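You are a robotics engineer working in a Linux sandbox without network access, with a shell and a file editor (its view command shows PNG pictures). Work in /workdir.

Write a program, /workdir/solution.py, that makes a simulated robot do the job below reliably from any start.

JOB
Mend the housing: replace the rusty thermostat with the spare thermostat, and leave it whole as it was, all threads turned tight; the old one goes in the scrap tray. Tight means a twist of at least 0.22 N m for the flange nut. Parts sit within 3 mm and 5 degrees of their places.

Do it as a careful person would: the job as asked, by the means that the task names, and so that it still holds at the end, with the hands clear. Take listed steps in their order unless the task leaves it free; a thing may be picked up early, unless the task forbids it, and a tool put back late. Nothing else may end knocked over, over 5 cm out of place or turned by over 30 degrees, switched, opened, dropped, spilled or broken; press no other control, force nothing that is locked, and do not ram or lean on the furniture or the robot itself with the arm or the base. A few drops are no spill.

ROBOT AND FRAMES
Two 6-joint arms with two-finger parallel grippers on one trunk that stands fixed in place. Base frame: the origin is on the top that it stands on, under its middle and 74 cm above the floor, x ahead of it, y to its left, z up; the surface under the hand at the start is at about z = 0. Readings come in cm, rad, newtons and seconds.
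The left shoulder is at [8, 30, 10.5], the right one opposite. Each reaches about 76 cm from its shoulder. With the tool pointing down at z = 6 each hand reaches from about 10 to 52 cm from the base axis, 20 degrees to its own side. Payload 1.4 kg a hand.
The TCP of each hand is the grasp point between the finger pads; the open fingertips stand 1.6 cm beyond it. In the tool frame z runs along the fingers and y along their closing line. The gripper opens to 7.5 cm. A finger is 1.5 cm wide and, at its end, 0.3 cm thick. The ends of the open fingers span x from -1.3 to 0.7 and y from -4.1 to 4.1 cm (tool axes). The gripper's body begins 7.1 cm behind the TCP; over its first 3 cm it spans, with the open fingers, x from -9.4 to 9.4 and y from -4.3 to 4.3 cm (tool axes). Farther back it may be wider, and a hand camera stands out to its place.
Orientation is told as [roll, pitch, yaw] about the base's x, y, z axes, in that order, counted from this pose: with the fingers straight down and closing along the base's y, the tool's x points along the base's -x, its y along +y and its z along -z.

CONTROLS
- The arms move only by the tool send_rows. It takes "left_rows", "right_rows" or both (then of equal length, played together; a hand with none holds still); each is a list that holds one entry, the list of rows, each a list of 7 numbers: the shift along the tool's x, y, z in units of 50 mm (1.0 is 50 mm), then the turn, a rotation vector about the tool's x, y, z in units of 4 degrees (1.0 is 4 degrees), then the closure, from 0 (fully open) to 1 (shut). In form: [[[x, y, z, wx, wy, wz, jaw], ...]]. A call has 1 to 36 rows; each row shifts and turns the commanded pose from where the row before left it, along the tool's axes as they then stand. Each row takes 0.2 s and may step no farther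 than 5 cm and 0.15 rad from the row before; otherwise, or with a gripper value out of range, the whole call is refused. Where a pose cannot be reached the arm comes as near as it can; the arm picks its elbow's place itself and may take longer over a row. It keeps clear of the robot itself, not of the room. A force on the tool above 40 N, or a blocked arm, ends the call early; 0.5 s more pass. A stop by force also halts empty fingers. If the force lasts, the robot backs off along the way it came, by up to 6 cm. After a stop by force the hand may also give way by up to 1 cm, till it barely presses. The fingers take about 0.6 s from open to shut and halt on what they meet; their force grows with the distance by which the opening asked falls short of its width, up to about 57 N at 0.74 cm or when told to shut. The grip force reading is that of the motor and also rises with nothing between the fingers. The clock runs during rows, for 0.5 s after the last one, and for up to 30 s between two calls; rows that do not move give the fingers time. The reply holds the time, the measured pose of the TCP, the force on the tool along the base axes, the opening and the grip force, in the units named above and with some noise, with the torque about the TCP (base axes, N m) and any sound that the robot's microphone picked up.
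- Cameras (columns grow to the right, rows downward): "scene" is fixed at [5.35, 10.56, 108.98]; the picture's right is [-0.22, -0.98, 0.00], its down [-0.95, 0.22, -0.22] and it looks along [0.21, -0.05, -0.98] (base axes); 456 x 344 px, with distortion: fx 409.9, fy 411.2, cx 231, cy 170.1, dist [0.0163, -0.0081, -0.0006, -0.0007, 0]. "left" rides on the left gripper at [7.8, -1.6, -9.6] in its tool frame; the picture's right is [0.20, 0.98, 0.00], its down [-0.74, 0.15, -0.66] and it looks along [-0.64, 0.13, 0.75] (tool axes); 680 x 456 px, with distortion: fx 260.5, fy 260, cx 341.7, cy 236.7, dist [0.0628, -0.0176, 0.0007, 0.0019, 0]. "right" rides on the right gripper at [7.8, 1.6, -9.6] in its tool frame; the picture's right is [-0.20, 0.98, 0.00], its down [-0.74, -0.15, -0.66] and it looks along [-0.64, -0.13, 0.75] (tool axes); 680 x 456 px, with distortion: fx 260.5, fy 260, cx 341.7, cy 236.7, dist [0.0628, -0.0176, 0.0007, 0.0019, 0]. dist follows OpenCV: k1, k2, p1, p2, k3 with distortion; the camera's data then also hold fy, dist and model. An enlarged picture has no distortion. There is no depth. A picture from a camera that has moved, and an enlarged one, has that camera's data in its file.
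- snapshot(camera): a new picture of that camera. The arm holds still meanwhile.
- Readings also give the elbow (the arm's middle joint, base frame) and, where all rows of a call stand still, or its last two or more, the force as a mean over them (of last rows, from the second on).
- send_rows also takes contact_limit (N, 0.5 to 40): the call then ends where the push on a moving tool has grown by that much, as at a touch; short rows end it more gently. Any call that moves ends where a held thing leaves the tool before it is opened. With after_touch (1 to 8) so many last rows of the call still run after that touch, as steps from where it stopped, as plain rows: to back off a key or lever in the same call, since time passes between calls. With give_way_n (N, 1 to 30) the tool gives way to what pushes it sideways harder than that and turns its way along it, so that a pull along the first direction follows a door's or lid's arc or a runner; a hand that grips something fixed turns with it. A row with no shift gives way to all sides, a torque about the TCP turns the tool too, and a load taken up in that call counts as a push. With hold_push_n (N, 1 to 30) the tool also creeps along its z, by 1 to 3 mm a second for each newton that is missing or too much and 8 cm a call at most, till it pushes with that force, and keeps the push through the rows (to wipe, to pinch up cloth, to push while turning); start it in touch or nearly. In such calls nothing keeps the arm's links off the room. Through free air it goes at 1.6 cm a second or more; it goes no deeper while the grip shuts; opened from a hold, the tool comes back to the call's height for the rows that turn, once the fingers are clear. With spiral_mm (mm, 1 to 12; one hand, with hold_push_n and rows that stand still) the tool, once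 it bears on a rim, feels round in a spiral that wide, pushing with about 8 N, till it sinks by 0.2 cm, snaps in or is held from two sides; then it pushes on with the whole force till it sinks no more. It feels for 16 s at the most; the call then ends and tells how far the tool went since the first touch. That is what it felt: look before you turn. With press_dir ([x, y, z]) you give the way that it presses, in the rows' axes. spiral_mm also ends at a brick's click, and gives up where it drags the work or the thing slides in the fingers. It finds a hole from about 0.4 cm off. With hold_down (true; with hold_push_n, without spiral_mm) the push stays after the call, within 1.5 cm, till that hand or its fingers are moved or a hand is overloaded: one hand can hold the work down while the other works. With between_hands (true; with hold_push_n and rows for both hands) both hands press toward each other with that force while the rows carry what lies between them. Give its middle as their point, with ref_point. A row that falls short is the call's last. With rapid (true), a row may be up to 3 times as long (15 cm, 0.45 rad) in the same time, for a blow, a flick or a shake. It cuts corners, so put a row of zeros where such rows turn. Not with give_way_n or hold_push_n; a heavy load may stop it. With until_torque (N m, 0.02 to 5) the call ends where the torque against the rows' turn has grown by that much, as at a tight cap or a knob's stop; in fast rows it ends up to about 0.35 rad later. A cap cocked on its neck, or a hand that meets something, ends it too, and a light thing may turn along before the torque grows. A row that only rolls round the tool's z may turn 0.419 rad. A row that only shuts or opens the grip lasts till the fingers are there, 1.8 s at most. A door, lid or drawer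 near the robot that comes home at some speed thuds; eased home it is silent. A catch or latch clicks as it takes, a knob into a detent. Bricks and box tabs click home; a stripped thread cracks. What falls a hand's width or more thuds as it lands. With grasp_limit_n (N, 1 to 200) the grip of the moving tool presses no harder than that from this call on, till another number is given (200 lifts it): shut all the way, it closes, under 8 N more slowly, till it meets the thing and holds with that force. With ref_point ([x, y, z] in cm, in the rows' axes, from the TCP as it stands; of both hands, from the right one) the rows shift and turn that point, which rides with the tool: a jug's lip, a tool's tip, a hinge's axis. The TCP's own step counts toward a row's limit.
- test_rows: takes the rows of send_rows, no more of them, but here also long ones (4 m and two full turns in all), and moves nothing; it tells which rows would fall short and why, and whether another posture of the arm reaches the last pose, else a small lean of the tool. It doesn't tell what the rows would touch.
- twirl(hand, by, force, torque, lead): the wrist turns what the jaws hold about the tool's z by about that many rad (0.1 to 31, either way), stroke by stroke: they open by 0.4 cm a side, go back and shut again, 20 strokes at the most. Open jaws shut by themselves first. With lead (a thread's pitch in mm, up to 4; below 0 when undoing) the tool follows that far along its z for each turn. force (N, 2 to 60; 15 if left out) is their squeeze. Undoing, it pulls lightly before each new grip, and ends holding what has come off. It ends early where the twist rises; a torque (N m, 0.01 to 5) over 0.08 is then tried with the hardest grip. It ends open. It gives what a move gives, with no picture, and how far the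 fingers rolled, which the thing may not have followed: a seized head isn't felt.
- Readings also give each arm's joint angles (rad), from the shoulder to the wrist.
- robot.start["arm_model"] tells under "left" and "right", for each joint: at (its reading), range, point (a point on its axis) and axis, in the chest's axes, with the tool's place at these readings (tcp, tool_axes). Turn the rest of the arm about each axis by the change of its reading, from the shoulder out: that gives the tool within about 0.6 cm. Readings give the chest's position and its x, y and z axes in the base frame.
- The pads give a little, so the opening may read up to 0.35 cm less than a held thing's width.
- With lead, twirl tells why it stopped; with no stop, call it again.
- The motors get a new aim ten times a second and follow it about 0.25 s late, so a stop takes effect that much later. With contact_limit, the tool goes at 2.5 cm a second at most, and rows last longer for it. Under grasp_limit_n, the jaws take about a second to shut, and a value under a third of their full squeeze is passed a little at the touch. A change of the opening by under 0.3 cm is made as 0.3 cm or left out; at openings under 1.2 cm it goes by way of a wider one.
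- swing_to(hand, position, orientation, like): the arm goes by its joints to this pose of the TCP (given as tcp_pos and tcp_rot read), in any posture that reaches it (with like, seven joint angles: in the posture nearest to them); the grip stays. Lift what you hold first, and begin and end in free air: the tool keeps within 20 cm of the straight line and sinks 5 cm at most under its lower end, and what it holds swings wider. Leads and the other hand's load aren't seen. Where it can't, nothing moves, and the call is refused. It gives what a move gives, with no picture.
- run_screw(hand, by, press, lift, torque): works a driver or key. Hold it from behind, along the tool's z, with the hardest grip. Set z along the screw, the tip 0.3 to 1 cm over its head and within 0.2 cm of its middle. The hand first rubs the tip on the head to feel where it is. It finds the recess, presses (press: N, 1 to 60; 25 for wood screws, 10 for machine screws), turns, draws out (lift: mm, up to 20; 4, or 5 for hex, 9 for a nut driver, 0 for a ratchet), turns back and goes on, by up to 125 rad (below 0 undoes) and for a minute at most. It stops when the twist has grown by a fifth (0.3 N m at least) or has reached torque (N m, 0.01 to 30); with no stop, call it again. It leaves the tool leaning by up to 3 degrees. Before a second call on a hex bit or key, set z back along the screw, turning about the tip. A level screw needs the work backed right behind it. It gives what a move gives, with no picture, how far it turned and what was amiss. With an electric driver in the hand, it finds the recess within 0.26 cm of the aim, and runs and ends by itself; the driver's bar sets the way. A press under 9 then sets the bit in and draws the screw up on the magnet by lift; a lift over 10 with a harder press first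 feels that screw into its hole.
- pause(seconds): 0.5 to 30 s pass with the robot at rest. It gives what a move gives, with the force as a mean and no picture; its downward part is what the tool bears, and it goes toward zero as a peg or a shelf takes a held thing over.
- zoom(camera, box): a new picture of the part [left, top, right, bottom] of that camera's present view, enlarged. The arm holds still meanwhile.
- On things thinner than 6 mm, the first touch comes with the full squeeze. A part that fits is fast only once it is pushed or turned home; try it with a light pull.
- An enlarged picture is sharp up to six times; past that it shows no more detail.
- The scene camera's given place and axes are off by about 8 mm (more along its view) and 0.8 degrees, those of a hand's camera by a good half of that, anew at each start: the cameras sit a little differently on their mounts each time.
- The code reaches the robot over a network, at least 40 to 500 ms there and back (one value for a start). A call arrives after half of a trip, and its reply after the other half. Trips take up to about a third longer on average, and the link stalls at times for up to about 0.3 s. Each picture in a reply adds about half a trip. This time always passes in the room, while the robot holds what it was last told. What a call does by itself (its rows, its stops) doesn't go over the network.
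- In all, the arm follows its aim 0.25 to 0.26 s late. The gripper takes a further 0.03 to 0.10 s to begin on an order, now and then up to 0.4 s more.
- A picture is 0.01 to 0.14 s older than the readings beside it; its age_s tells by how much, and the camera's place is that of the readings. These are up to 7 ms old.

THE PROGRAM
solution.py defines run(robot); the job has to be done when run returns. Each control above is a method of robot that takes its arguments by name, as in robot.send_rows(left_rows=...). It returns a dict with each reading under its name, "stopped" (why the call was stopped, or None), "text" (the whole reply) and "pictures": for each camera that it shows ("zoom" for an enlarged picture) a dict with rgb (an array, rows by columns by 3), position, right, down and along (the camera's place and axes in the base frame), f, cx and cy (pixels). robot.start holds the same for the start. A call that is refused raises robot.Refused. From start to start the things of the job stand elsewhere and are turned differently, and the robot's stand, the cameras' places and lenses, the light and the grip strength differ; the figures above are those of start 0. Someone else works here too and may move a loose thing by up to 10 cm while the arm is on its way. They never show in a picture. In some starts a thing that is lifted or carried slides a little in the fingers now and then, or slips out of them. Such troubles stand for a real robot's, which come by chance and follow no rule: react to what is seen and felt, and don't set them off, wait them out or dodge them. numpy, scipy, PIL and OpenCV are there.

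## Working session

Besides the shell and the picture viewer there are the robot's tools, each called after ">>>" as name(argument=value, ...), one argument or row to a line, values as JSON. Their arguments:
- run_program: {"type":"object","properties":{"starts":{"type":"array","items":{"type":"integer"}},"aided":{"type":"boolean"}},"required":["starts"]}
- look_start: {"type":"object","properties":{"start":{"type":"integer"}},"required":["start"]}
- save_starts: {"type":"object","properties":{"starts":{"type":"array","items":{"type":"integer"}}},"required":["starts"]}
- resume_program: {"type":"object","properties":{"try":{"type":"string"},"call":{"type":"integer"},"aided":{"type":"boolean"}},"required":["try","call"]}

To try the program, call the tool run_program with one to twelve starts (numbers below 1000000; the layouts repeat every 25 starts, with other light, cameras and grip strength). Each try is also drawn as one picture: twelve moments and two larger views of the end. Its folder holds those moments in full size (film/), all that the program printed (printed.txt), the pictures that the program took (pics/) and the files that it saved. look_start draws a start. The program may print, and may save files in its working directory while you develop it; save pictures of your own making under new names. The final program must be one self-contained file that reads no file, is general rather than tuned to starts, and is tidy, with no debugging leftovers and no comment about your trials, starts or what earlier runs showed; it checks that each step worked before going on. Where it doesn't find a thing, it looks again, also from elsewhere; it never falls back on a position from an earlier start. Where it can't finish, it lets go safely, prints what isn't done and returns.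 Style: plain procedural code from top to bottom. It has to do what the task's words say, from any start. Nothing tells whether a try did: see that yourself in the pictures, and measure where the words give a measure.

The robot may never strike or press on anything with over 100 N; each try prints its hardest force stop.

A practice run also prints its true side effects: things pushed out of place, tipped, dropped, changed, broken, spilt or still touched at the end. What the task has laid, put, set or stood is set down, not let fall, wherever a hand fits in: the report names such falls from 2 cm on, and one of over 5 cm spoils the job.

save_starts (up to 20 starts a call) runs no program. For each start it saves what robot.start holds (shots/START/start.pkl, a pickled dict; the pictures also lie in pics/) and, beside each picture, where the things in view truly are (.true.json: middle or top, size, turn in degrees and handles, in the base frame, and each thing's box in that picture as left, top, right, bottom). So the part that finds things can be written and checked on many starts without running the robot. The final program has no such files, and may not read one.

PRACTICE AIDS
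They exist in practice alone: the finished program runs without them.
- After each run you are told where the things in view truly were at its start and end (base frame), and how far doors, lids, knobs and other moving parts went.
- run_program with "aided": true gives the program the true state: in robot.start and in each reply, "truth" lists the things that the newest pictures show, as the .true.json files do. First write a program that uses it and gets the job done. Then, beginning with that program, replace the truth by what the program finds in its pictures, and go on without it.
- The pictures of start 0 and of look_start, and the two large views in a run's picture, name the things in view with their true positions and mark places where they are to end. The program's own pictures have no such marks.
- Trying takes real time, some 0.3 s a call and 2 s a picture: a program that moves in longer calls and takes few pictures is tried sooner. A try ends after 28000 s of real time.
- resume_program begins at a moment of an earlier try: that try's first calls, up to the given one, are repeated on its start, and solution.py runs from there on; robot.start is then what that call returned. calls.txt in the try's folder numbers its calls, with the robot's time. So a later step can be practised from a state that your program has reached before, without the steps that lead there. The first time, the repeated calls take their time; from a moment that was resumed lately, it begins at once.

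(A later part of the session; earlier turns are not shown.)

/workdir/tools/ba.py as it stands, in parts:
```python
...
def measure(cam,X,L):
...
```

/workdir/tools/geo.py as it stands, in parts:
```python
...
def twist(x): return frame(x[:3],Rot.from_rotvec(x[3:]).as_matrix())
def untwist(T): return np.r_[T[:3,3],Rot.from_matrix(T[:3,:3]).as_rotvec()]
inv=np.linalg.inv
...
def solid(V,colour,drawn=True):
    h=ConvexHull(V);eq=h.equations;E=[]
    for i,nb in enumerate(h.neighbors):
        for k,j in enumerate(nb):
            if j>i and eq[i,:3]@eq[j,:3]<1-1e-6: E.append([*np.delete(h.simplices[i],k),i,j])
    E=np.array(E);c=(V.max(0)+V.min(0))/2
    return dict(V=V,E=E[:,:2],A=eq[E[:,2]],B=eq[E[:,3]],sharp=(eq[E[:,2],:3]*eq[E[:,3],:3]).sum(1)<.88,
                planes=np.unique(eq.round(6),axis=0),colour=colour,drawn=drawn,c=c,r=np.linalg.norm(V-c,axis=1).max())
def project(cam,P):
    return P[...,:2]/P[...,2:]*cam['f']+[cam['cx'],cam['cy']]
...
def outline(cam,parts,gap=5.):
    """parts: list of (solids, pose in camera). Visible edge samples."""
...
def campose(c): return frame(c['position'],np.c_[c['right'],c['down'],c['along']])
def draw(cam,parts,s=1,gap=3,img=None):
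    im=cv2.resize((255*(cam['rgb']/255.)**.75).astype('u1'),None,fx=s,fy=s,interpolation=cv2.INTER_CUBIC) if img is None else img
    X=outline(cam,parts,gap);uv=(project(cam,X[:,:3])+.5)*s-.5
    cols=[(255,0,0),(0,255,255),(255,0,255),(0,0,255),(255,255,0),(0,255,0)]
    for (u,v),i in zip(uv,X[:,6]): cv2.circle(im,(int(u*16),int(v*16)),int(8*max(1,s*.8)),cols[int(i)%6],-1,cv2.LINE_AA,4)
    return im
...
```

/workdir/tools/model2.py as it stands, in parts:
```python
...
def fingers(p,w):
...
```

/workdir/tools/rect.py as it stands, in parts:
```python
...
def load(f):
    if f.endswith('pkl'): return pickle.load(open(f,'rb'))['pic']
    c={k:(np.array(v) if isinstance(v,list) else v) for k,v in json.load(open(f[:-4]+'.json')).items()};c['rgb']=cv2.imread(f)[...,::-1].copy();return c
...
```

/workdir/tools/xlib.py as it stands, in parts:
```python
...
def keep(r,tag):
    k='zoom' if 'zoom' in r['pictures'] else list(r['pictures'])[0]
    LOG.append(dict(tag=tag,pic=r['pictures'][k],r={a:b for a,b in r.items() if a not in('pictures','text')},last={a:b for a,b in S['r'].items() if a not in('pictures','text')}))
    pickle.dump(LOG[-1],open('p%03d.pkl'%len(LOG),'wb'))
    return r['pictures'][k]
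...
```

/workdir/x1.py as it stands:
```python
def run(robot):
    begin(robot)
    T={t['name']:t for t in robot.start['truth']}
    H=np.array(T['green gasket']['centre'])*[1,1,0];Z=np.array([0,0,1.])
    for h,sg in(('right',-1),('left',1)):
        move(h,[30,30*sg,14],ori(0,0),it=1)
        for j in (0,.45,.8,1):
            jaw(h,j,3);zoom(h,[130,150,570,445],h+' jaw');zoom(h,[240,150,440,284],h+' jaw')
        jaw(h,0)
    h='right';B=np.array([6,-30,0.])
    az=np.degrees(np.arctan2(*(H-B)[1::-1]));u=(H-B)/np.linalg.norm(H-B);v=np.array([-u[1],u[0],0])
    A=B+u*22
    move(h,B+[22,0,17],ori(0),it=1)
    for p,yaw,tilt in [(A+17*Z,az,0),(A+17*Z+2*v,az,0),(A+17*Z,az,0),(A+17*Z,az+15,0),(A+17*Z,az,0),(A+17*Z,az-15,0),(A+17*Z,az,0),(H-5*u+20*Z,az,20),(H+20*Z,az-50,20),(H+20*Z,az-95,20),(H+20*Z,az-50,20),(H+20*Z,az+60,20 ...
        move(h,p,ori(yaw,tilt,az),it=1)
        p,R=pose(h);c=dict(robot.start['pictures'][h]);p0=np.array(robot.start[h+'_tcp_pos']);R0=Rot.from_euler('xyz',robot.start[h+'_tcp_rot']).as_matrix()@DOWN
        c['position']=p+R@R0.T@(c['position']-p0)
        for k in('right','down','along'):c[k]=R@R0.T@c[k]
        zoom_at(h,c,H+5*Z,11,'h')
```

View /workdir/v/a.png

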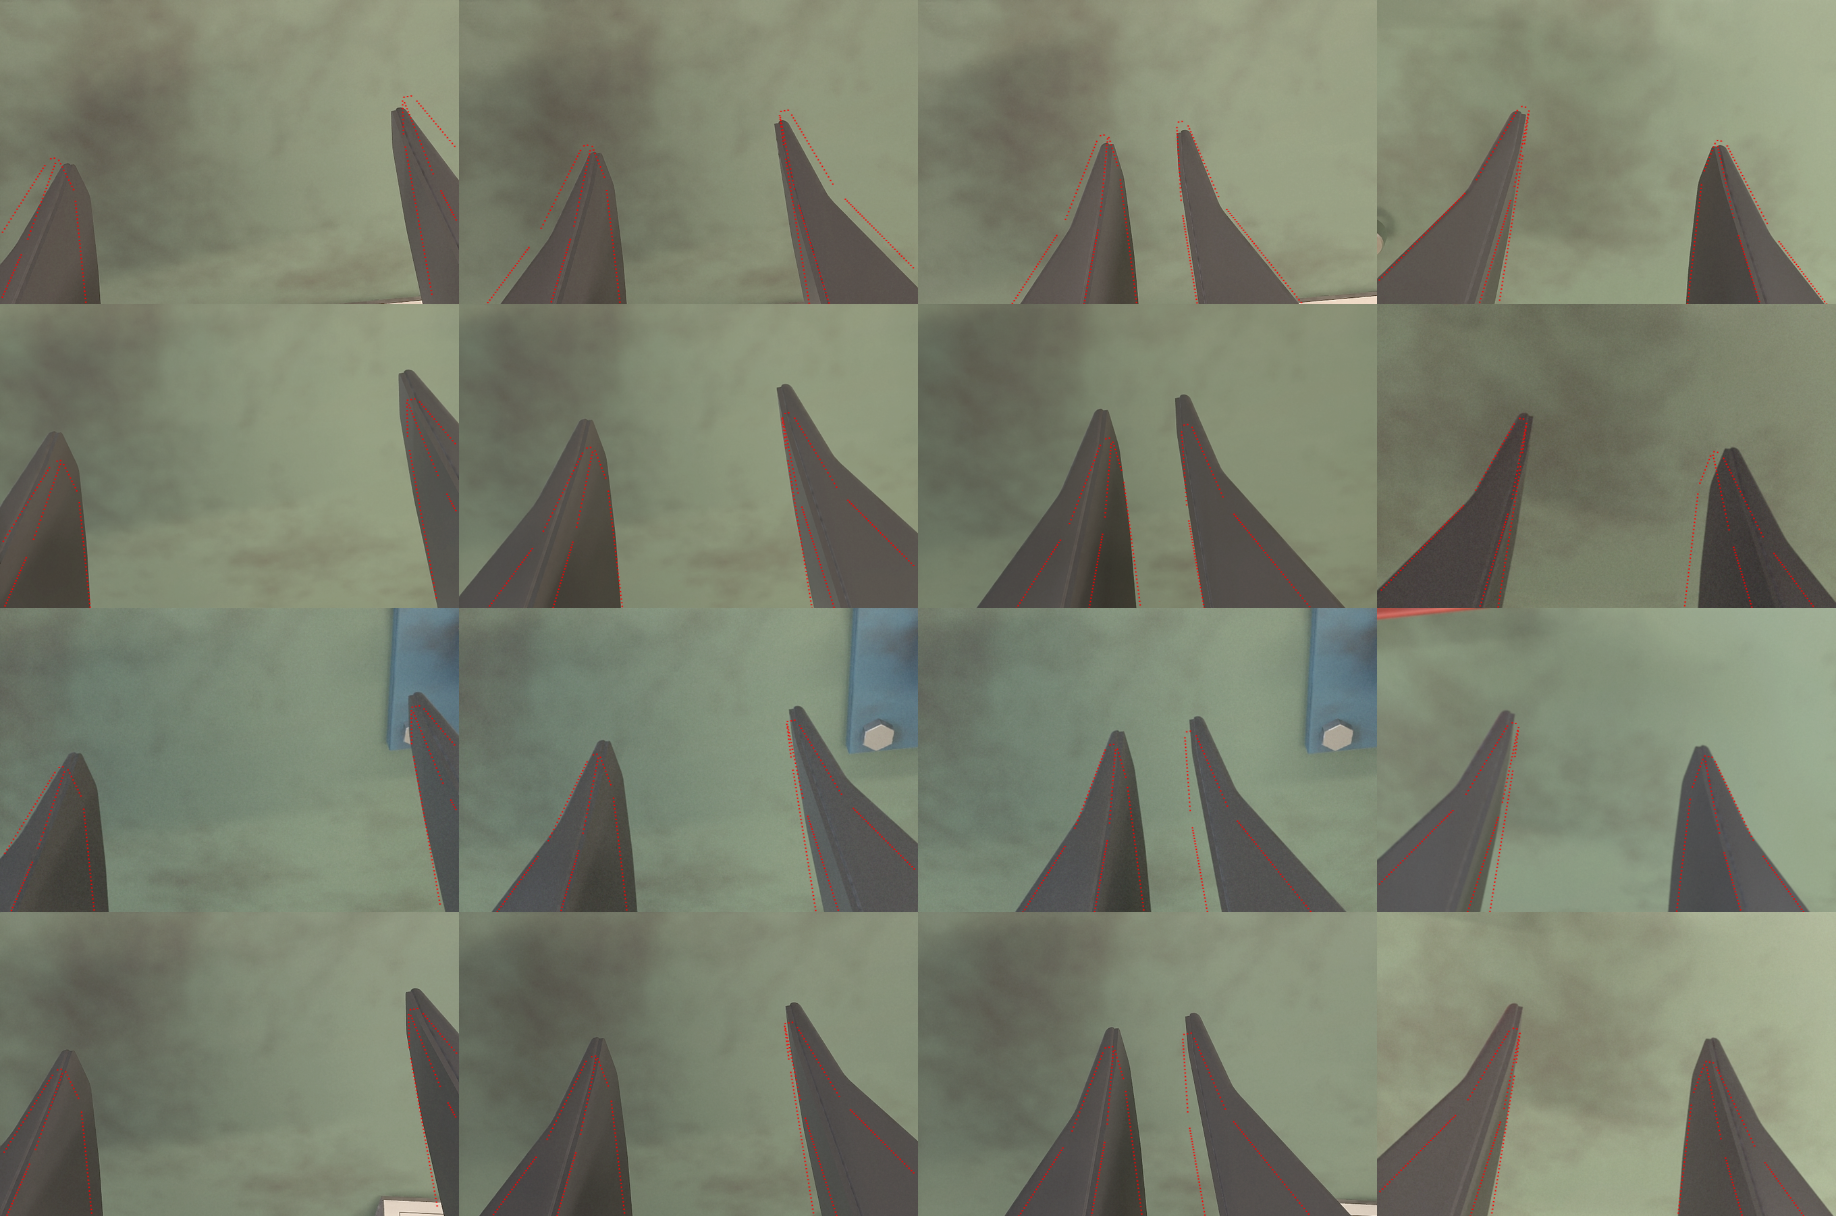

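```bash
cd /workdir; cat > t4.py <<'E'
import sys,pickle,time;sys.path.insert(0,'tools')
from ba import *;from model2 import *
G=[]
FP.update(zt=1.4)
for s in (0,1,3,5,8,11,12,21):
  for k0 in (1,9):
    vs=[]
    for k in range(k0,k0+8):
        d=pickle.load(open('runs/009_start%d/p%03d.pkl'%(s,k),'rb'));h=d['tag'].split()[0];cam=d['pic'];M=inv(tcp(d['last'],h))@campose(cam);w=d['last'][h+'_width']
        vs.append((cam,w))
    G.append(dict(s=s,h=h,M0=M,M=M.copy(),vs=vs))
print(d['r'].keys())
def step(L,free):
    nf=len(free);Hh=np.eye(nf)*20;g=np.zeros(nf);keep=[]
    for gr in G:
        Js=[];Ps=[];rs=[];ws=[];Ti=inv(gr['M'])
        for cam,w in gr['vs']:
            if L>10 and cam['f']>600:continue
            raw=fingers(FP,w);X=outline(cam,[([solid(*x) for x in raw],Ti)],6);X=X[X[:,11]>0]
            q,n,wt=measure(cam,X,L);Q=X[:,:3];r=((q-project(cam,Q))*n).sum(1)
            a=np.c_[n,-(n*Q[:,:2]).sum(1)/Q[:,2]]*cam['f']/Q[:,2:];Jp=np.zeros((len(X),nf));j,ia,ib=X[:,7:10].astype(int).T;t=X[:,10:11]
            V0=np.array([x[0] for x in raw])
            for i,k in enumerate(free):
                dV=(np.array([x[0] for x in fingers({**FP,k:FP[k]+1e-3},w)])-V0)/1e-3@Ti[:3,:3].T
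                Jp[:,i]=((dV[j,ia]*(1-t)+dV[j,ib]*t)*a).sum(1)
            Js.append(np.c_[a,np.cross(Q,a)]);Ps.append(Jp);rs.append(r);ws.append(wt)
        Jc,Jp,r,w=map(np.concatenate,(Js,Ps,rs,ws));ww=w/(1+(r/(L/3))**2)/L**2
        pr=np.array([1/.25**2]*3+[1/np.radians(.3)**2]*3)*3
        A=(Jc.T*ww)@Jc+np.diag(pr);B=(Jc.T*ww)@Jp;gc=(Jc.T*ww)@r+pr*untwist(inv(gr['M0'])@gr['M']);Ai=inv(A)
        Hh+=(Jp.T*ww)@Jp-B.T@Ai@B;g+=(Jp.T*ww)@r-B.T@Ai@gc;keep.append((Ai,B,gc));gr['q']=(w*(np.abs(r)<1)).sum()/len(w)
    dp=np.linalg.solve(Hh,g) if nf else np.zeros(0)
    for k,d in zip(free,dp):FP[k]+=d
    for v,(Ai,B,gc) in zip(G,keep):v['M']=v['M']@inv(twist(Ai@(gc-B@dp)))
    print(L,round(np.mean([g['q'] for g in G]),3))
for L in(24,16,12):step(L,[])
for L in(12,8,8,6,5,4,3,3,2,2,2):step(L,[k for k in FP if k not in('h2','xi','xi2','g2','g1')])
print({k:round(float(v),3) for k,v in FP.items()})
E=[]
for g in G:
    e=untwist(g['M']@inv(g['M0']));e[:3]=g['M'][:3,3]-g['M0'][:3,3];e[3:]=np.degrees(e[3:]);E.append(e);print(g['s'],g['h'],round(g['q'],2),np.round(e,2))
print(np.mean(E,0).round(2),np.std(E,0).round(2))
pickle.dump((FP,{(g['s'],g['h']):g['M'] for g in G}),open('v/par2.pkl','wb'))
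ims=[]
for g,k in((G[0],0),(G[0],3),(G[3],5),(G[5],4),(G[6],2),(G[8],7)):
    cam,w=g['vs'][k];ims.append(draw(cam,[([solid(*x) for x in fingers(FP,w)],inv(g['M']))],1,6)[:440,:660])
cv2.imwrite('v/a.png',np.vstack([np.hstack(ims[i:i+3]) for i in (0,3)])[...,::-1])
E
time python3 t4.py
```

```text
dict_keys(['stopped', '3.41 times; it has an f, cx and cy of its own', 'truth'])
24 0.073
16 0.159
12 0.212
12 0.25
8 0.25
8 0.293
6 0.316
5 0.337
4 0.36
3 0.38
3 0.403
2 0.425
2 0.444
2 0.459
{'x0': 0.765, 'zt': 1.549, 'xt': -0.537, 't0': 0.254, 't0b': 0.2, 'h1': 2.739, 't1': 0.724, 't1b': 0.5, 'x1': -2.559, 'h2': 7.0, 't2': 2.446, 't2b': 2.111, 'x2': -7.017, 'gap': 0.018, 'x0b': 0.811, 'xi': 0.7, 'xi2': 0.7, 'g2': 0.3, 'g2b': 0.412, 'g1': 0.0}
0 right 0.4 [ 0.77  0.09 -0.27  0.05  0.29 -0.06]
0 left 0.55 [ 0.13  0.04  0.47 -0.15  0.18  0.13]
1 right 0.53 [-0.2   0.04 -0.2   0.23  0.   -0.35]
1 left 0.53 [-0.22 -0.04  0.76  0.15 -0.09  0.47]
3 right 0.55 [ 0.2  -0.12 -0.28 -0.12  0.18 -0.09]
3 left 0.53 [ 0.09  0.05  0.03 -0.33  0.12 -0.25]
5 right 0.52 [ 0.06 -0.17 -0.26 -0.35 -0.08 -0.17]
5 left 0.53 [-0.15  0.07  0.02 -0.01 -0.07  0.31]
8 right 0.24 [ 0.53  0.31 -0.1   0.05  0.09 -0.17]
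8 left 0.2 [-0.02 -0.42  0.04  0.15 -0.   -0.18]
11 right 0.49 [-0.37 -0.19 -0.22  0.14  0.19 -0.43]
11 left 0.29 [ 0.54 -0.32 -0.1  -0.16  0.13  0.22]
12 right 0.54 [ 0.18  0.    0.12  0.08  0.33 -0.32]
12 left 0.41 [-0.35  0.03  0.14 -0.07  0.26  0.14]
21 right 0.5 [ 0.19  0.03 -0.27 -0.   -0.56 -0.46]
21 left 0.53 [ 0.4  -0.21  0.12  0.1   0.03  0.32]
[ 0.11 -0.05  0.   -0.02  0.06 -0.05] [0.32 0.17 0.28 0.16 0.2  0.28]
real	0m10.229s
user	0m9.105s
sys	0m1.160s
```

View /workdir/v/a.png

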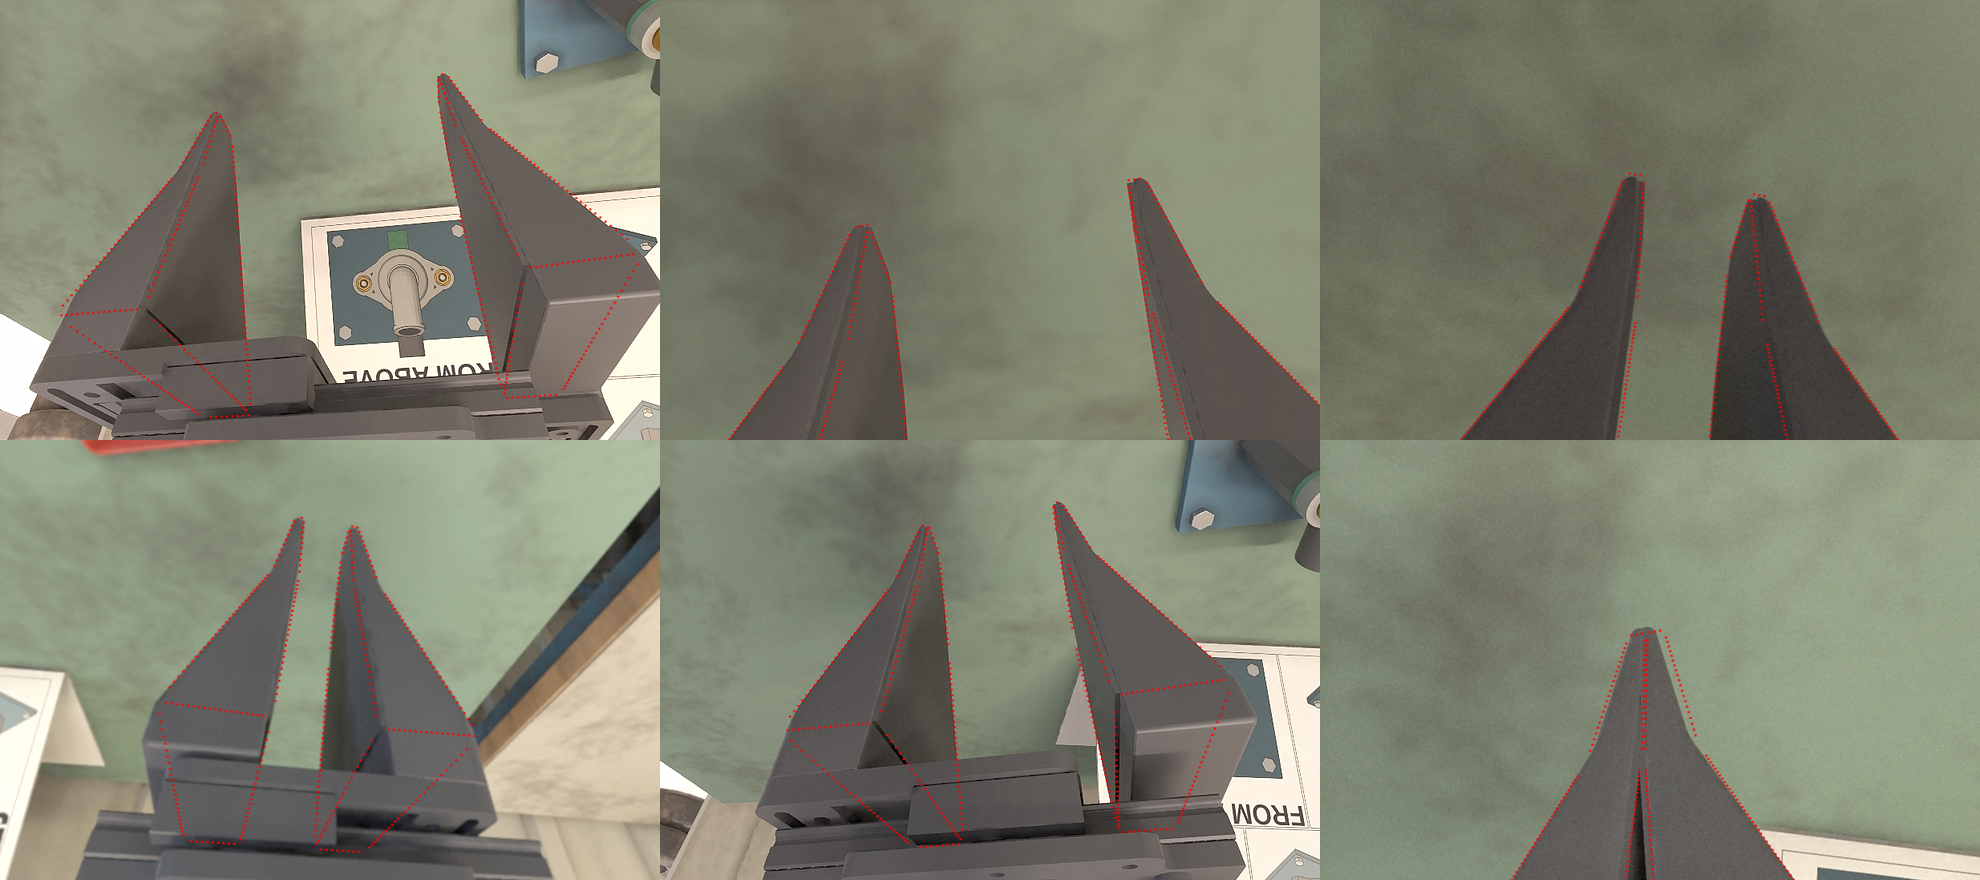

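```bash
cd /workdir; mkdir -p src; cat > src/a_geo.py <<'E'
"""Replace the thermostat of a bolted housing with two arms and their hand cameras.

Lengths are in cm. Poses are 4 x 4 matrices. Things are found by fitting the edges of
simple solid models to pictures; the housing serves as the landmark from which the
true pose of each hand is measured.
"""
import cv2
import numpy as np
from scipy.spatial import ConvexHull
from scipy.spatial.transform import Rotation

inv = np.linalg.inv
norm = np.linalg.norm
UP = np.array([0., 0., 1.])
TOOL_DOWN = np.diag([-1., 1., -1.])


# ---------------------------------------------------------------- poses

def frame(place=(0, 0, 0), axes=None, yaw=0.):
    pose = np.eye(4)
    pose[:3, :3] = Rotation.from_euler('z', yaw, degrees=True).as_matrix() if axes is None else axes
    pose[:3, 3] = place
    return pose


def twist(x):
    return frame(x[:3], Rotation.from_rotvec(x[3:]).as_matrix())


def untwist(pose):
    return np.r_[pose[:3, 3], Rotation.from_matrix(pose[:3, :3]).as_rotvec()]


def apply(pose, points):
    return np.asarray(points, float) @ pose[:3, :3].T + pose[:3, 3]


def spread(x, y, z, rx, ry, rz):
    """Standard deviations of a pose, given in cm and degrees."""
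    return np.maximum(np.r_[x, y, z, np.radians([rx, ry, rz])], 1e-4)


def wrap(angle, period=360.):
    return (angle + period / 2) % period - period / 2


def heading(vector):
    return float(np.degrees(np.arctan2(vector[1], vector[0])))


def level(angle):
    """The level unit vector with this heading."""
    return np.array([np.cos(np.radians(angle)), np.sin(np.radians(angle)), 0.])


def yaw_of(pose):
    return heading(pose[:3, 0])


def tilt_of(pose):
    return float(np.degrees(np.arccos(np.clip(pose[2, 2], -1, 1))))


# ---------------------------------------------------------------- solids

def lathe(profile, x=0., y=0., sides=32, phase=0.):
    a = np.radians(phase) + np.arange(sides) * 2 * np.pi / sides
    return np.vstack([np.c_[x + r * np.cos(a), y + r * np.sin(a), np.full(sides, z)] for r, z in profile])


def prism(polygon, z0, z1):
    return np.array([[x, y, z] for z in (z0, z1) for x, y in polygon], float)


def block(x0, x1, y0, y1, z0, z1):
    return prism([(x0, y0), (x1, y0), (x1, y1), (x0, y1)], z0, z1)


def hoop(x, z, lean, radius):
    """A circle round (x, 0, z) whose axis leans from z toward x."""
    axes = Rotation.from_euler('y', lean, degrees=True).as_matrix()
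    return apply(frame((x, 0, z), axes), lathe([(radius, 0)], sides=24))


def solid(points, colour, show='all'):
    """A convex solid. show: 'all' edges, its 'outline' only, or 'none' (it only hides others)."""
    hull = ConvexHull(points)
    planes = hull.equations
    edges = np.array([[*np.delete(hull.simplices[i], k), i, j]
                      for i, others in enumerate(hull.neighbors) for k, j in enumerate(others)
                      if j > i and planes[i, :3] @ planes[j, :3] < 1 - 1e-6])
    faces = planes[edges[:, 2:]]
    middle = (points.max(0) + points.min(0)) / 2
    return dict(points=points, edges=edges[:, :2], faces=faces, colour=colour, show=show,
                sharp=((faces[:, 0, :3] * faces[:, 1, :3]).sum(1) < .88) & (show == 'all'),
                planes=np.unique(planes.round(6), axis=0), middle=middle,
                radius=norm(points - middle, axis=1).max() + .1)


def circle(radius, z, x=0., y=0., sides=32):
    """A round edge that hides nothing, such as the rim of a hole."""
    index = np.arange(sides)
    return dict(points=lathe([(radius, z + .01)], x, y, sides), edges=np.c_[index, np.roll(index, 1)],
                faces=np.tile([0, 0, 1, -z], (sides, 2, 1)), sharp=np.ones(sides, bool), show='all', planes=None)


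def entry(body, origin, rays, grow=0.):
    """At which multiple of each ray it enters the solid; infinite where it misses."""
    depth = np.full(len(rays), np.inf)
    to = body['middle'] - origin
    near = np.flatnonzero(to @ to - (rays @ to) ** 2 / (rays * rays).sum(1) < body['radius'] ** 2)
    if len(near):
        normals = body['planes'][:, :3]
        slope = rays[near] @ normals.T
        slope[np.abs(slope) < 1e-9] = 1e-9
        t = -(normals @ origin + body['planes'][:, 3] - grow) / slope
        first, last = np.where(slope < 0, t, -np.inf).max(1), np.where(slope > 0, t, np.inf).min(1)
        depth[near] = np.where((first < last) & (last > 0), first, np.inf)
    return depth
E
cat > src/c_fit.py <<'E'


# ---------------------------------------------------------------- fitting models to pictures

def camera_pose(picture):
    return frame(picture['position'], np.c_[picture['right'], picture['down'], picture['along']])


def project(view, points):
    return points[..., :2] / points[..., 2:] * view['f'] + [view['cx'], view['cy']]


def sample(image, pixels):
    shape = pixels.shape[:-1]
    flat = pixels.reshape(len(pixels), -1, 2).astype('f4')
    values = cv2.remap(image, flat, None, cv2.INTER_LINEAR, borderMode=cv2.BORDER_REPLICATE)
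    return values.reshape(shape + image.shape[2:])


def edge_maps(view):
    """Colour gradients and, for eight edge directions, the nearest edge pixel."""
    if 'gradient' not in view:
        image = cv2.GaussianBlur(np.sqrt(view['rgb'].astype('f4') / 255), (0, 0), 1.)
        gx, gy = cv2.Sobel(image, -1, 1, 0) / 8, cv2.Sobel(image, -1, 0, 1) / 8
        floor = max(.006, 3.2 * float(np.median(np.abs(gx).max(2))))
        edges = cv2.Canny((gx * 1e4).astype('i2'), (gy * 1e4).astype('i2'), floor * 1e4, floor * 1.6e4,
                          L2gradient=True) > 0
        angle = np.degrees(np.arctan2(2 * (gx * gy).sum(2), (gx * gx - gy * gy).sum(2))) / 2
        nearest = np.full((8, *edges.shape, 2), -1e3, 'f4')
        for k in range(8):
            chosen = edges & (np.abs(wrap(angle - 22.5 * k, 180)) < 19)
            if chosen.any():
                labels = cv2.distanceTransformWithLabels((~chosen).astype('u1'), cv2.DIST_L2, 3,
                                                         labelType=cv2.DIST_LABEL_PIXEL)[1]
                nearest[k] = np.argwhere(chosen)[:, ::-1][labels - 1]
        view.update(gradient=np.dstack([gx, gy]), nearest=nearest, floor=floor)
    return view


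def outline(view, parts, others=(), gap=5.):
    """Points on the visible edges of the parts, and the edges' directions, in the camera's frame.

    parts and others are lists of (model, pose in the camera's frame); others only hide.
    """
    rows = [np.zeros((0, 8))]
    for i, (model, pose) in enumerate(parts):
        eye = np.r_[inv(pose)[:3, 3], 1]
        for j, body in enumerate(model):
            if body['show'] == 'none':
                continue
            front = body['faces'] @ eye > 0
            ends = apply(pose, body['points'])[body['edges']]
            ends = ends[((front[:, 0] != front[:, 1]) | front[:, 0] & body['sharp']) & (ends[..., 2] > 1).all(1)]
            if len(ends):
                length = norm(np.diff(project(view, ends), axis=1)[:, 0], axis=1)
                total = np.cumsum(length)
                at = np.arange(gap / 2, total[-1], gap)
                k = np.searchsorted(total, at)
                along = ends[k, 1] - ends[k, 0]
                share = .03 + .94 * (total[k] - at) / length[k]
                rows.append(np.c_[ends[k, 0] + along * share[:, None], along, np.tile([i, j], (len(k), 1))])
    rows = np.vstack(rows)
    pixels = project(view, rows[:, :3])
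    rows = rows[(pixels > 4).all(1) & (pixels < np.array(view['rgb'].shape[1::-1]) - 5).all(1)]
    for i, (model, pose) in enumerate([*parts, *others]):
        eye = inv(pose)[:3, 3]
        for j, body in enumerate(model):
            if body['planes'] is None:
                continue
            rays = rows[:, :3] @ pose[:3, :3]
            hidden = entry(body, eye, rays, -.004) < 1
            own = rows[:, 6] == i
            close = np.flatnonzero(own & ~hidden & (norm(eye + rays - body['middle'], axis=1) < body['radius']))
            hidden[close] = (np.c_[eye + rays[close], np.ones(len(close))] @ body['planes'].T).max(1) < .004
            rows = rows[~hidden | own & (rows[:, 7] == j)]
    return rows[:, :3], rows[:, 3:6]


def edge_normals(view, points, directions):
    along = project(view, points + 1e-3 * directions) - project(view, points)
    return np.c_[-along[:, 1], along[:, 0]] / (norm(along, axis=1)[:, None] + 1e-12)


def edge_offsets(view, pixels, normals, reach):
    """How far along each normal the picture's edge lies, and how clear it is (0 to 1)."""
    steps = np.arange(-reach - .5, reach + .6, .5)
    tangents = np.c_[normals[:, 1], -normals[:, 0]]
    line = pixels[:, None] + normals[:, None] * steps[None, :, None]
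    slope = np.mean([np.concatenate([sample(view['gradient'][..., c:c + 3], line + k * tangents[:, None])
                                     for c in (0, 3)], 2) for k in (-1.5, 0, 1.5)], 0)
    across, along = (norm(slope[..., :3] * d[:, None, :1] + slope[..., 3:] * d[:, None, 1:], axis=2)
                     for d in (normals, tangents))
    middle = across[:, 1:-1]
    peak = (middle >= across[:, :-2]) & (middle > across[:, 2:]) & (middle > 2 * along[:, 1:-1])
    merit = (peak & (middle > view['floor'])) * np.minimum(middle, .05) ** .7
    merit = merit * np.exp(-1.6 * (steps[1:-1] / reach) ** 2)
    i, k = np.arange(len(pixels)), merit.argmax(1) + 1
    bend = np.minimum(across[i, k - 1] - 2 * across[i, k] + across[i, k + 1], -1e-9)
    offsets = steps[k] + np.clip(.25 * (across[i, k - 1] - across[i, k + 1]) / bend, -.5, .5)
    return offsets, (merit.max(1) > 0) * np.minimum(across[i, k] / .025, 1)


def edge_samples(shots, pose, count):
    """For each shot: its view, the camera from the group's frame, and edge points and normals."""
    found = []
    for view, camera, parts, others in shots:
        seen = inv(camera) @ pose
        points, directions = outline(edge_maps(view), [(m, seen @ p) for m, p in parts],
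                                     [(m, inv(camera) @ p) for m, p in others], 4.)
        keep = np.linspace(0, len(points) - 1, min(len(points), count // len(shots))).astype(int)
        if len(keep):
            found.append((view, seen, apply(inv(seen), points[keep]),
                          edge_normals(view, points[keep], directions[keep])))
    return found


def pixel_slopes(view, seen, moved, normals):
    """Pixels of group points, and how they shift along the normals with the group's twist."""
    points = apply(seen, moved)
    points[..., 2] = np.maximum(points[..., 2], 1)
    depth = points[..., 2:]
    away = -(normals * points[..., :2]).sum(-1, keepdims=True) / depth
    slope = np.concatenate([np.broadcast_to(normals, moved[..., :2].shape), away], -1) * view['f'] / depth
    slope = slope @ seen[:3, :3]
    return project(view, points), np.concatenate([slope, np.cross(moved, slope)], -1)


def search(shots, pose, sigma, starts):
    """Slide many random guesses onto the nearest edges; return the best few distinct twists."""
    samples = edge_samples(shots, pose, 260)
    count = sum(len(points) for _, _, points, _ in samples)
    if count < 12:
        return [np.zeros(6)]
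    x = np.random.default_rng(0).normal(size=(starts, 6)) * sigma * np.linspace(0, 1.5, starts)[:, None] ** .5
    span = np.sqrt(np.mean(np.concatenate([
        ((pixel_slopes(view, seen, points, normals)[1] * sigma) ** 2).sum(1)
        for view, seen, points, normals in samples])))
    for reach in np.geomspace(np.clip(span / 2, 3, 25), 1.5, 14):
        turns = Rotation.from_rotvec(x[:, 3:]).as_matrix()
        matrix, vector, merit = np.diag(sigma ** -2.)[None], -x / sigma ** 2, 0
        for view, seen, points, normals in samples:
            pixels, slopes = pixel_slopes(view, seen, points @ turns.transpose(0, 2, 1) + x[:, None, :3], normals)
            at = np.clip(pixels.round().astype(int), 0, np.array(view['rgb'].shape[1::-1]) - 1)
            bins = np.round(np.degrees(np.arctan2(normals[:, 1], normals[:, 0])) / 22.5).astype(int) % 8
            miss = view['nearest'][bins[None], at[..., 1], at[..., 0]] - pixels
            weight = 1 / (1 + (miss ** 2).sum(2) / reach ** 2 / 2) ** 2
            weighted = slopes.transpose(0, 2, 1) * (weight * 150 / count / reach ** 2)[:, None]
            matrix = matrix + weighted @ slopes
            vector = vector + (weighted @ (miss * normals).sum(2)[..., None])[..., 0]
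            merit = merit + weight.sum(1) / count
        x = x + np.linalg.solve(matrix, vector[..., None])[..., 0]
    order = np.argsort(-merit + .003 * ((x / sigma) ** 2).sum(1))
    best = [order[0]]
    for k in order[1:]:
        if len(best) < 3 and merit[k] > .85 * merit[best[0]] and norm((x[best] - x[k]) / sigma, axis=1).min() > .5:
            best.append(k)
    return x[best]


def refine(shots, pose, sigma, x):
    """Fit to a fraction of a pixel; return the twist and the share of the edges that match."""
    match = 0.
    for reach in (4., 2.5, 2.):
        samples = edge_samples(shots, pose @ twist(x), 1200)
        if sum(len(points) for _, _, points, _ in samples) < 12:
            return x, 0.
        slopes, offsets, clear = [], [], []
        for view, seen, points, normals in samples:
            pixels, slope = pixel_slopes(view, seen, points, normals)
            offset, weight = edge_offsets(view, pixels, normals, reach)
            slopes.append(slope), offsets.append(offset), clear.append(weight)
        slopes, offsets, clear = map(np.concatenate, (slopes, offsets, clear))
        step = np.zeros(6)
        for _ in range(4):
            miss = offsets - slopes @ step
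            weighted = slopes.T * (clear / (1 + (3 * miss / reach) ** 2) * .3)
            step = np.linalg.solve(weighted @ slopes + np.diag(sigma ** -2.), weighted @ offsets - x / sigma ** 2)
        x = untwist(twist(x) @ twist(step))
        match = float(np.mean((clear > 0) * (.5 + .5 * clear) * np.exp(-(miss / 1.3) ** 2)))
    return x, match


def fit(shots, pose, sigma, starts=60):
    """Fit the pose of a rigid group of parts, and tell how well it matches (0 to 1).

    Each shot is (view, camera pose, parts, others): the parts' poses are in the group's frame,
    all other poses in one common frame. sigma is the doubt about the pose in its own axes.
    """
    results = [refine(shots, pose, sigma, x) for x in search(shots, pose, sigma, starts)]
    x, match = max(results, key=lambda r: r[1] - .002 * ((r[0] / sigma) ** 2).sum())
    return pose @ twist(x), match
E
cat > src/b_models.py <<'E'


# ---------------------------------------------------------------- the things of the job

STUD_Y = 4.3            # the two studs, either side of the housing's axis
DECK_Z = 6.6            # top of the housing
STUD_TOP = 8.9
GASKET_THICK = .3
FLANGE_THICK = .9
NUT_SEAT = DECK_Z + GASKET_THICK + FLANGE_THICK
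NUT_FLATS = 1.3
TIP = 1.55              # fingertips beyond the TCP


def flange(thick, colour):
    """The lozenge shape that gasket and elbow share."""
    bodies = [solid(lathe([(3.4, 0), (3.4, thick)]), colour)]
    for side in (1, -1):
        web = [(x * s, y * side) for x, y in ((2.27, 2.43), (1.06, 4.6)) for s in (1, -1)]
        bodies.append(solid(lathe([(1.25, 0), (1.25, thick)], 0, side * STUD_Y, 24), colour))
        bodies.append(solid(prism(web, 0, thick), colour))
    return bodies


def housing_model():
    bodies = [solid(block(-5.98, 5.98, -7.99, 7.99, 0, .76), 'blue'),
              solid(lathe([(3.4, .7), (3.4, DECK_Z)]), 'dark', 'outline'),
              solid(np.vstack([hoop(x, 3.2, 90, 1.3) for x in (3, 7.5)]), 'dark')]
    for x, y, phase in ((4.8, 6.8, 22), (4.8, -6.8, 56), (-4.8, 6.8, 4), (-4.8, -6.8, 38)):
        bodies.append(solid(lathe([(.73, .8), (.73, 1.28)], x, y, 6, phase), 'steel'))
    for side in (1, -1):
        ear = [(x * s, y * side) for x, y in ((2.27, 2.43), (.85, 5.0), (.01, 5.4)) for s in (1, -1)]
        bodies.append(solid(prism(ear, .7, DECK_Z), 'dark', 'none'))
        bodies.append(solid(lathe([(.39, DECK_Z), (.39, 8.65), (.3, STUD_TOP)], 0, side * STUD_Y, 20), 'steel'))
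    return bodies


def elbow_model():
    bodies = flange(FLANGE_THICK, 'steel')
    bodies.append(solid(lathe([(2.7, .8), (2.7, 2.6), (2.5, 3.3), (1.7, 4.0)]), 'steel'))
    path = [(0, 3.8, 0), (0, 4.07, 0), (.11, 4.59, 24), (.43, 5.02, 48), (.89, 5.29, 72.5), (5.09, 6.61, 72.5)]
    for a, b in zip(path, path[1:]):
        bodies.append(solid(np.vstack([hoop(*a, 1.5), hoop(*b, 1.5)]), 'steel', 'outline'))
    bodies.append(solid(np.vstack([hoop(4.71, 6.49, 72.5, 1.66), hoop(*path[-1], 1.66)]), 'steel'))
    return bodies


def finger_model(width):
    tip = [(.74, 0, TIP), (.74, .25, TIP), (-.54, .2, TIP), (-.54, 0, TIP)]
    knee = [(.7, 0, TIP - 2.74), (.74, .72, TIP - 2.74), (-2.56, .5, TIP - 2.74), (-2.56, 0, TIP - 2.74)]
    root = [(.7, .3, TIP - 7), (.8, 2.45, TIP - 7), (-7, 2.1, TIP - 7), (-7, .41, TIP - 7)]
    return [solid((np.array(piece) + [0, width / 2 + .02, 0]) * [1, side, 1], 'dark', 'outline')
            for side in (1, -1) for piece in (tip + knee, knee + root)]


HOUSING = housing_model()
ELBOW = elbow_model()
GASKET = flange(GASKET_THICK, 'green') + [solid(block(-5.4, 5.4, -1.09, 1.09, 0, GASKET_THICK), 'green')]
NUT = [solid(lathe([(.85, 0), (.85, .13)], sides=24), 'brass'),
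       solid(lathe([(.752, .1), (.752, .78)], sides=6), 'brass')]
PALM = [solid(block(-9.4, 1.2, -7, 7, -9, TIP - 6.9), 'dark', 'none')]
E
cat > tools/dbg.py <<'E'
import pickle,sys,glob,json
sys.path.insert(0,'/workdir')
def draw(view,parts,others=(),s=1,gap=5,im=None,col=(255,0,0)):
    if im is None: im=cv2.resize((255*(view['rgb']/255.)**.75).astype('u1'),None,fx=s,fy=s,interpolation=cv2.INTER_CUBIC)
    P,_=outline(view,parts,others,gap)
    for u,v in (project(view,P)+.5)*s-.5: cv2.circle(im,(int(u*16),int(v*16)),10,col,-1,cv2.LINE_AA,4)
    return im
def mont(ims,cols,out='v/a.png',size=(612,410),labels=None):
    ims=[cv2.resize(i,size,interpolation=cv2.INTER_AREA) for i in ims]
    if labels:
        for i,l in zip(ims,labels): cv2.putText(i,str(l),(4,14),cv2.FONT_HERSHEY_SIMPLEX,.45,(255,255,0),1,cv2.LINE_AA)
    while len(ims)%cols: ims.append(ims[0]*0)
    cv2.imwrite(out,np.vstack([np.hstack(ims[i:i+cols]) for i in range(0,len(ims),cols)])[...,::-1])
def ld(run,k): return pickle.load(open('/workdir/runs/%s/p%03d.pkl'%(run,k),'rb'))
def tcp(r,h): return frame(r[h+'_tcp_pos'],Rotation.from_euler('xyz',r[h+'_tcp_rot']).as_matrix()@TOOL_DOWN)
np.set_printoptions(precision=2,suppress=True,linewidth=170)
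E
cat > t5.py <<'E'
import time
for f in('src/a_geo.py','src/b_models.py','src/c_fit.py','tools/dbg.py'):exec(open(f).read())
out={};I=np.eye(4)
for s in (0,1,3,5,8,11,12,21):
  run='009_start%d'%s
  for k0 in (1,9):
    ds=[ld(run,k) for k in range(k0,k0+8)];h=ds[0]['tag'].split()[0];M0=inv(tcp(ds[0]['last'],h))@camera_pose(ds[0]['pic']);res=[]
    for sub in ((0,4),(2,4),(0,3,5),(1,2,3,5)):
        t=time.time();piv=frame(M0[:3,3])
        T,q=fit([(ds[i]['pic'],M0,[(finger_model(ds[i]['last'][h+'_width']),inv(piv))],[(PALM,I)]) for i in sub],piv,spread(.35,.35,.35,.3,.3,.3))
        M=inv(T@inv(piv))@M0;res.append(M)
    print(s,h,round(q,2),round(time.time()-t,2),M[:3,3]-M0[:3,3],np.degrees(untwist(M@inv(M0))[3:]),[apply(m@inv(M),[0,0,1.2])-[0,0,1.2] for m in res[:3]])
    out[s,h]=(M0,M)
pickle.dump(out,open('v/mounts.pkl','wb'))
E
python3 t5.py
```

```text
0 right 0.75 0.48 [ 0.92  0.09 -0.29] [ 0.07 -0.4  -0.2 ] [array([0., 0., 0.]), array([-0.01,  0.  ,  0.03]), array([ 0.01, -0.  , -0.01])]
0 left 0.75 0.48 [0.12 0.03 0.48] [-0.09  0.11  0.05] [array([ 0.  ,  0.01, -0.  ]), array([-0.  ,  0.01,  0.  ]), array([-0.,  0., -0.])]
1 right 0.75 0.31 [-0.25  0.06 -0.14] [ 0.28 -0.18 -0.24] [array([-0.,  0., -0.]), array([-0.02, -0.  ,  0.04]), array([-0., -0., -0.])]
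1 left 0.74 0.34 [-0.28 -0.04  0.76] [ 0.21 -0.11  0.5 ] [array([0.01, 0.01, 0.  ]), array([-0.01,  0.02,  0.06]), array([-0.01,  0.01,  0.  ])]
3 right 0.78 0.31 [ 0.2  -0.11 -0.3 ] [-0.06  0.06  0.04] [array([-0., -0.,  0.]), array([-0.03, -0.  ,  0.05]), array([-0.  , -0.  , -0.01])]
3 left 0.77 0.31 [ 0.07 -0.    0.03] [-0.38  0.01 -0.42] [array([0.  , 0.01, 0.01]), array([-0.01,  0.01,  0.05]), array([-0.  ,  0.  , -0.01])]
5 right 0.76 0.37 [ 0.07 -0.16 -0.2 ] [-0.34 -0.3  -0.07] [array([ 0.  ,  0.  , -0.01]), array([-0.02, -0.  ,  0.05]), array([ 0.  , -0.  , -0.01])]
5 left 0.76 0.32 [-0.19  0.05 -0.01] [-0.05 -0.32  0.31] [array([0.01, 0.01, 0.01]), array([-0.02,  0.02,  0.06]), array([-0.,  0.,  0.])]
8 right 0.76 0.48 [ 0.92  0.27 -0.84] [-0.52 -0.14 -0.58] [array([-0.01,  0.  ,  0.01]), array([-0.03, -0.  ,  0.07]), array([ 0.  , -0.  , -0.01])]
8 left 0.74 0.5 [ 0.11 -0.57 -0.6 ] [ 0.01 -0.33  0.26] [array([-0.  ,  0.01,  0.01]), array([-0.02,  0.02,  0.05]), array([-0.01,  0.01,  0.01])]
11 right 0.76 0.46 [-0.46 -0.17 -0.23] [ 0.19  0.45 -0.37] [array([-0.02,  0.  ,  0.01]), array([-0.02,  0.  ,  0.  ]), array([ 0.  , -0.  , -0.01])]
11 left 0.76 0.49 [ 0.69 -0.36 -0.4 ] [-0.02 -0.28 -0.02] [array([0.  , 0.01, 0.02]), array([-0.01,  0.02,  0.05]), array([ 0.,  0., -0.])]
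12 right 0.77 0.33 [ 0.18 -0.    0.15] [ 0.03  0.06 -0.28] [array([-0.,  0.,  0.]), array([-0.01,  0.  ,  0.03]), array([ 0.  ,  0.  , -0.02])]
12 left 0.75 0.34 [-0.3   0.16  0.06] [0.3  0.06 0.47] [array([-0.  ,  0.01,  0.01]), array([-0.02,  0.01,  0.04]), array([-0.  ,  0.  , -0.01])]
21 right 0.73 0.33 [ 0.21  0.03 -0.25] [-0.04 -0.79 -0.45] [array([ 0.  , -0.  ,  0.03]), array([0.01, 0.  , 0.04]), array([ 0.02,  0.  , -0.02])]
21 left 0.74 0.33 [ 0.43 -0.22  0.08] [ 0.06 -0.36  0.34] [array([0.  , 0.01, 0.03]), array([0.01, 0.01, 0.02]), array([ 0.01, -0.  , -0.01])]
```

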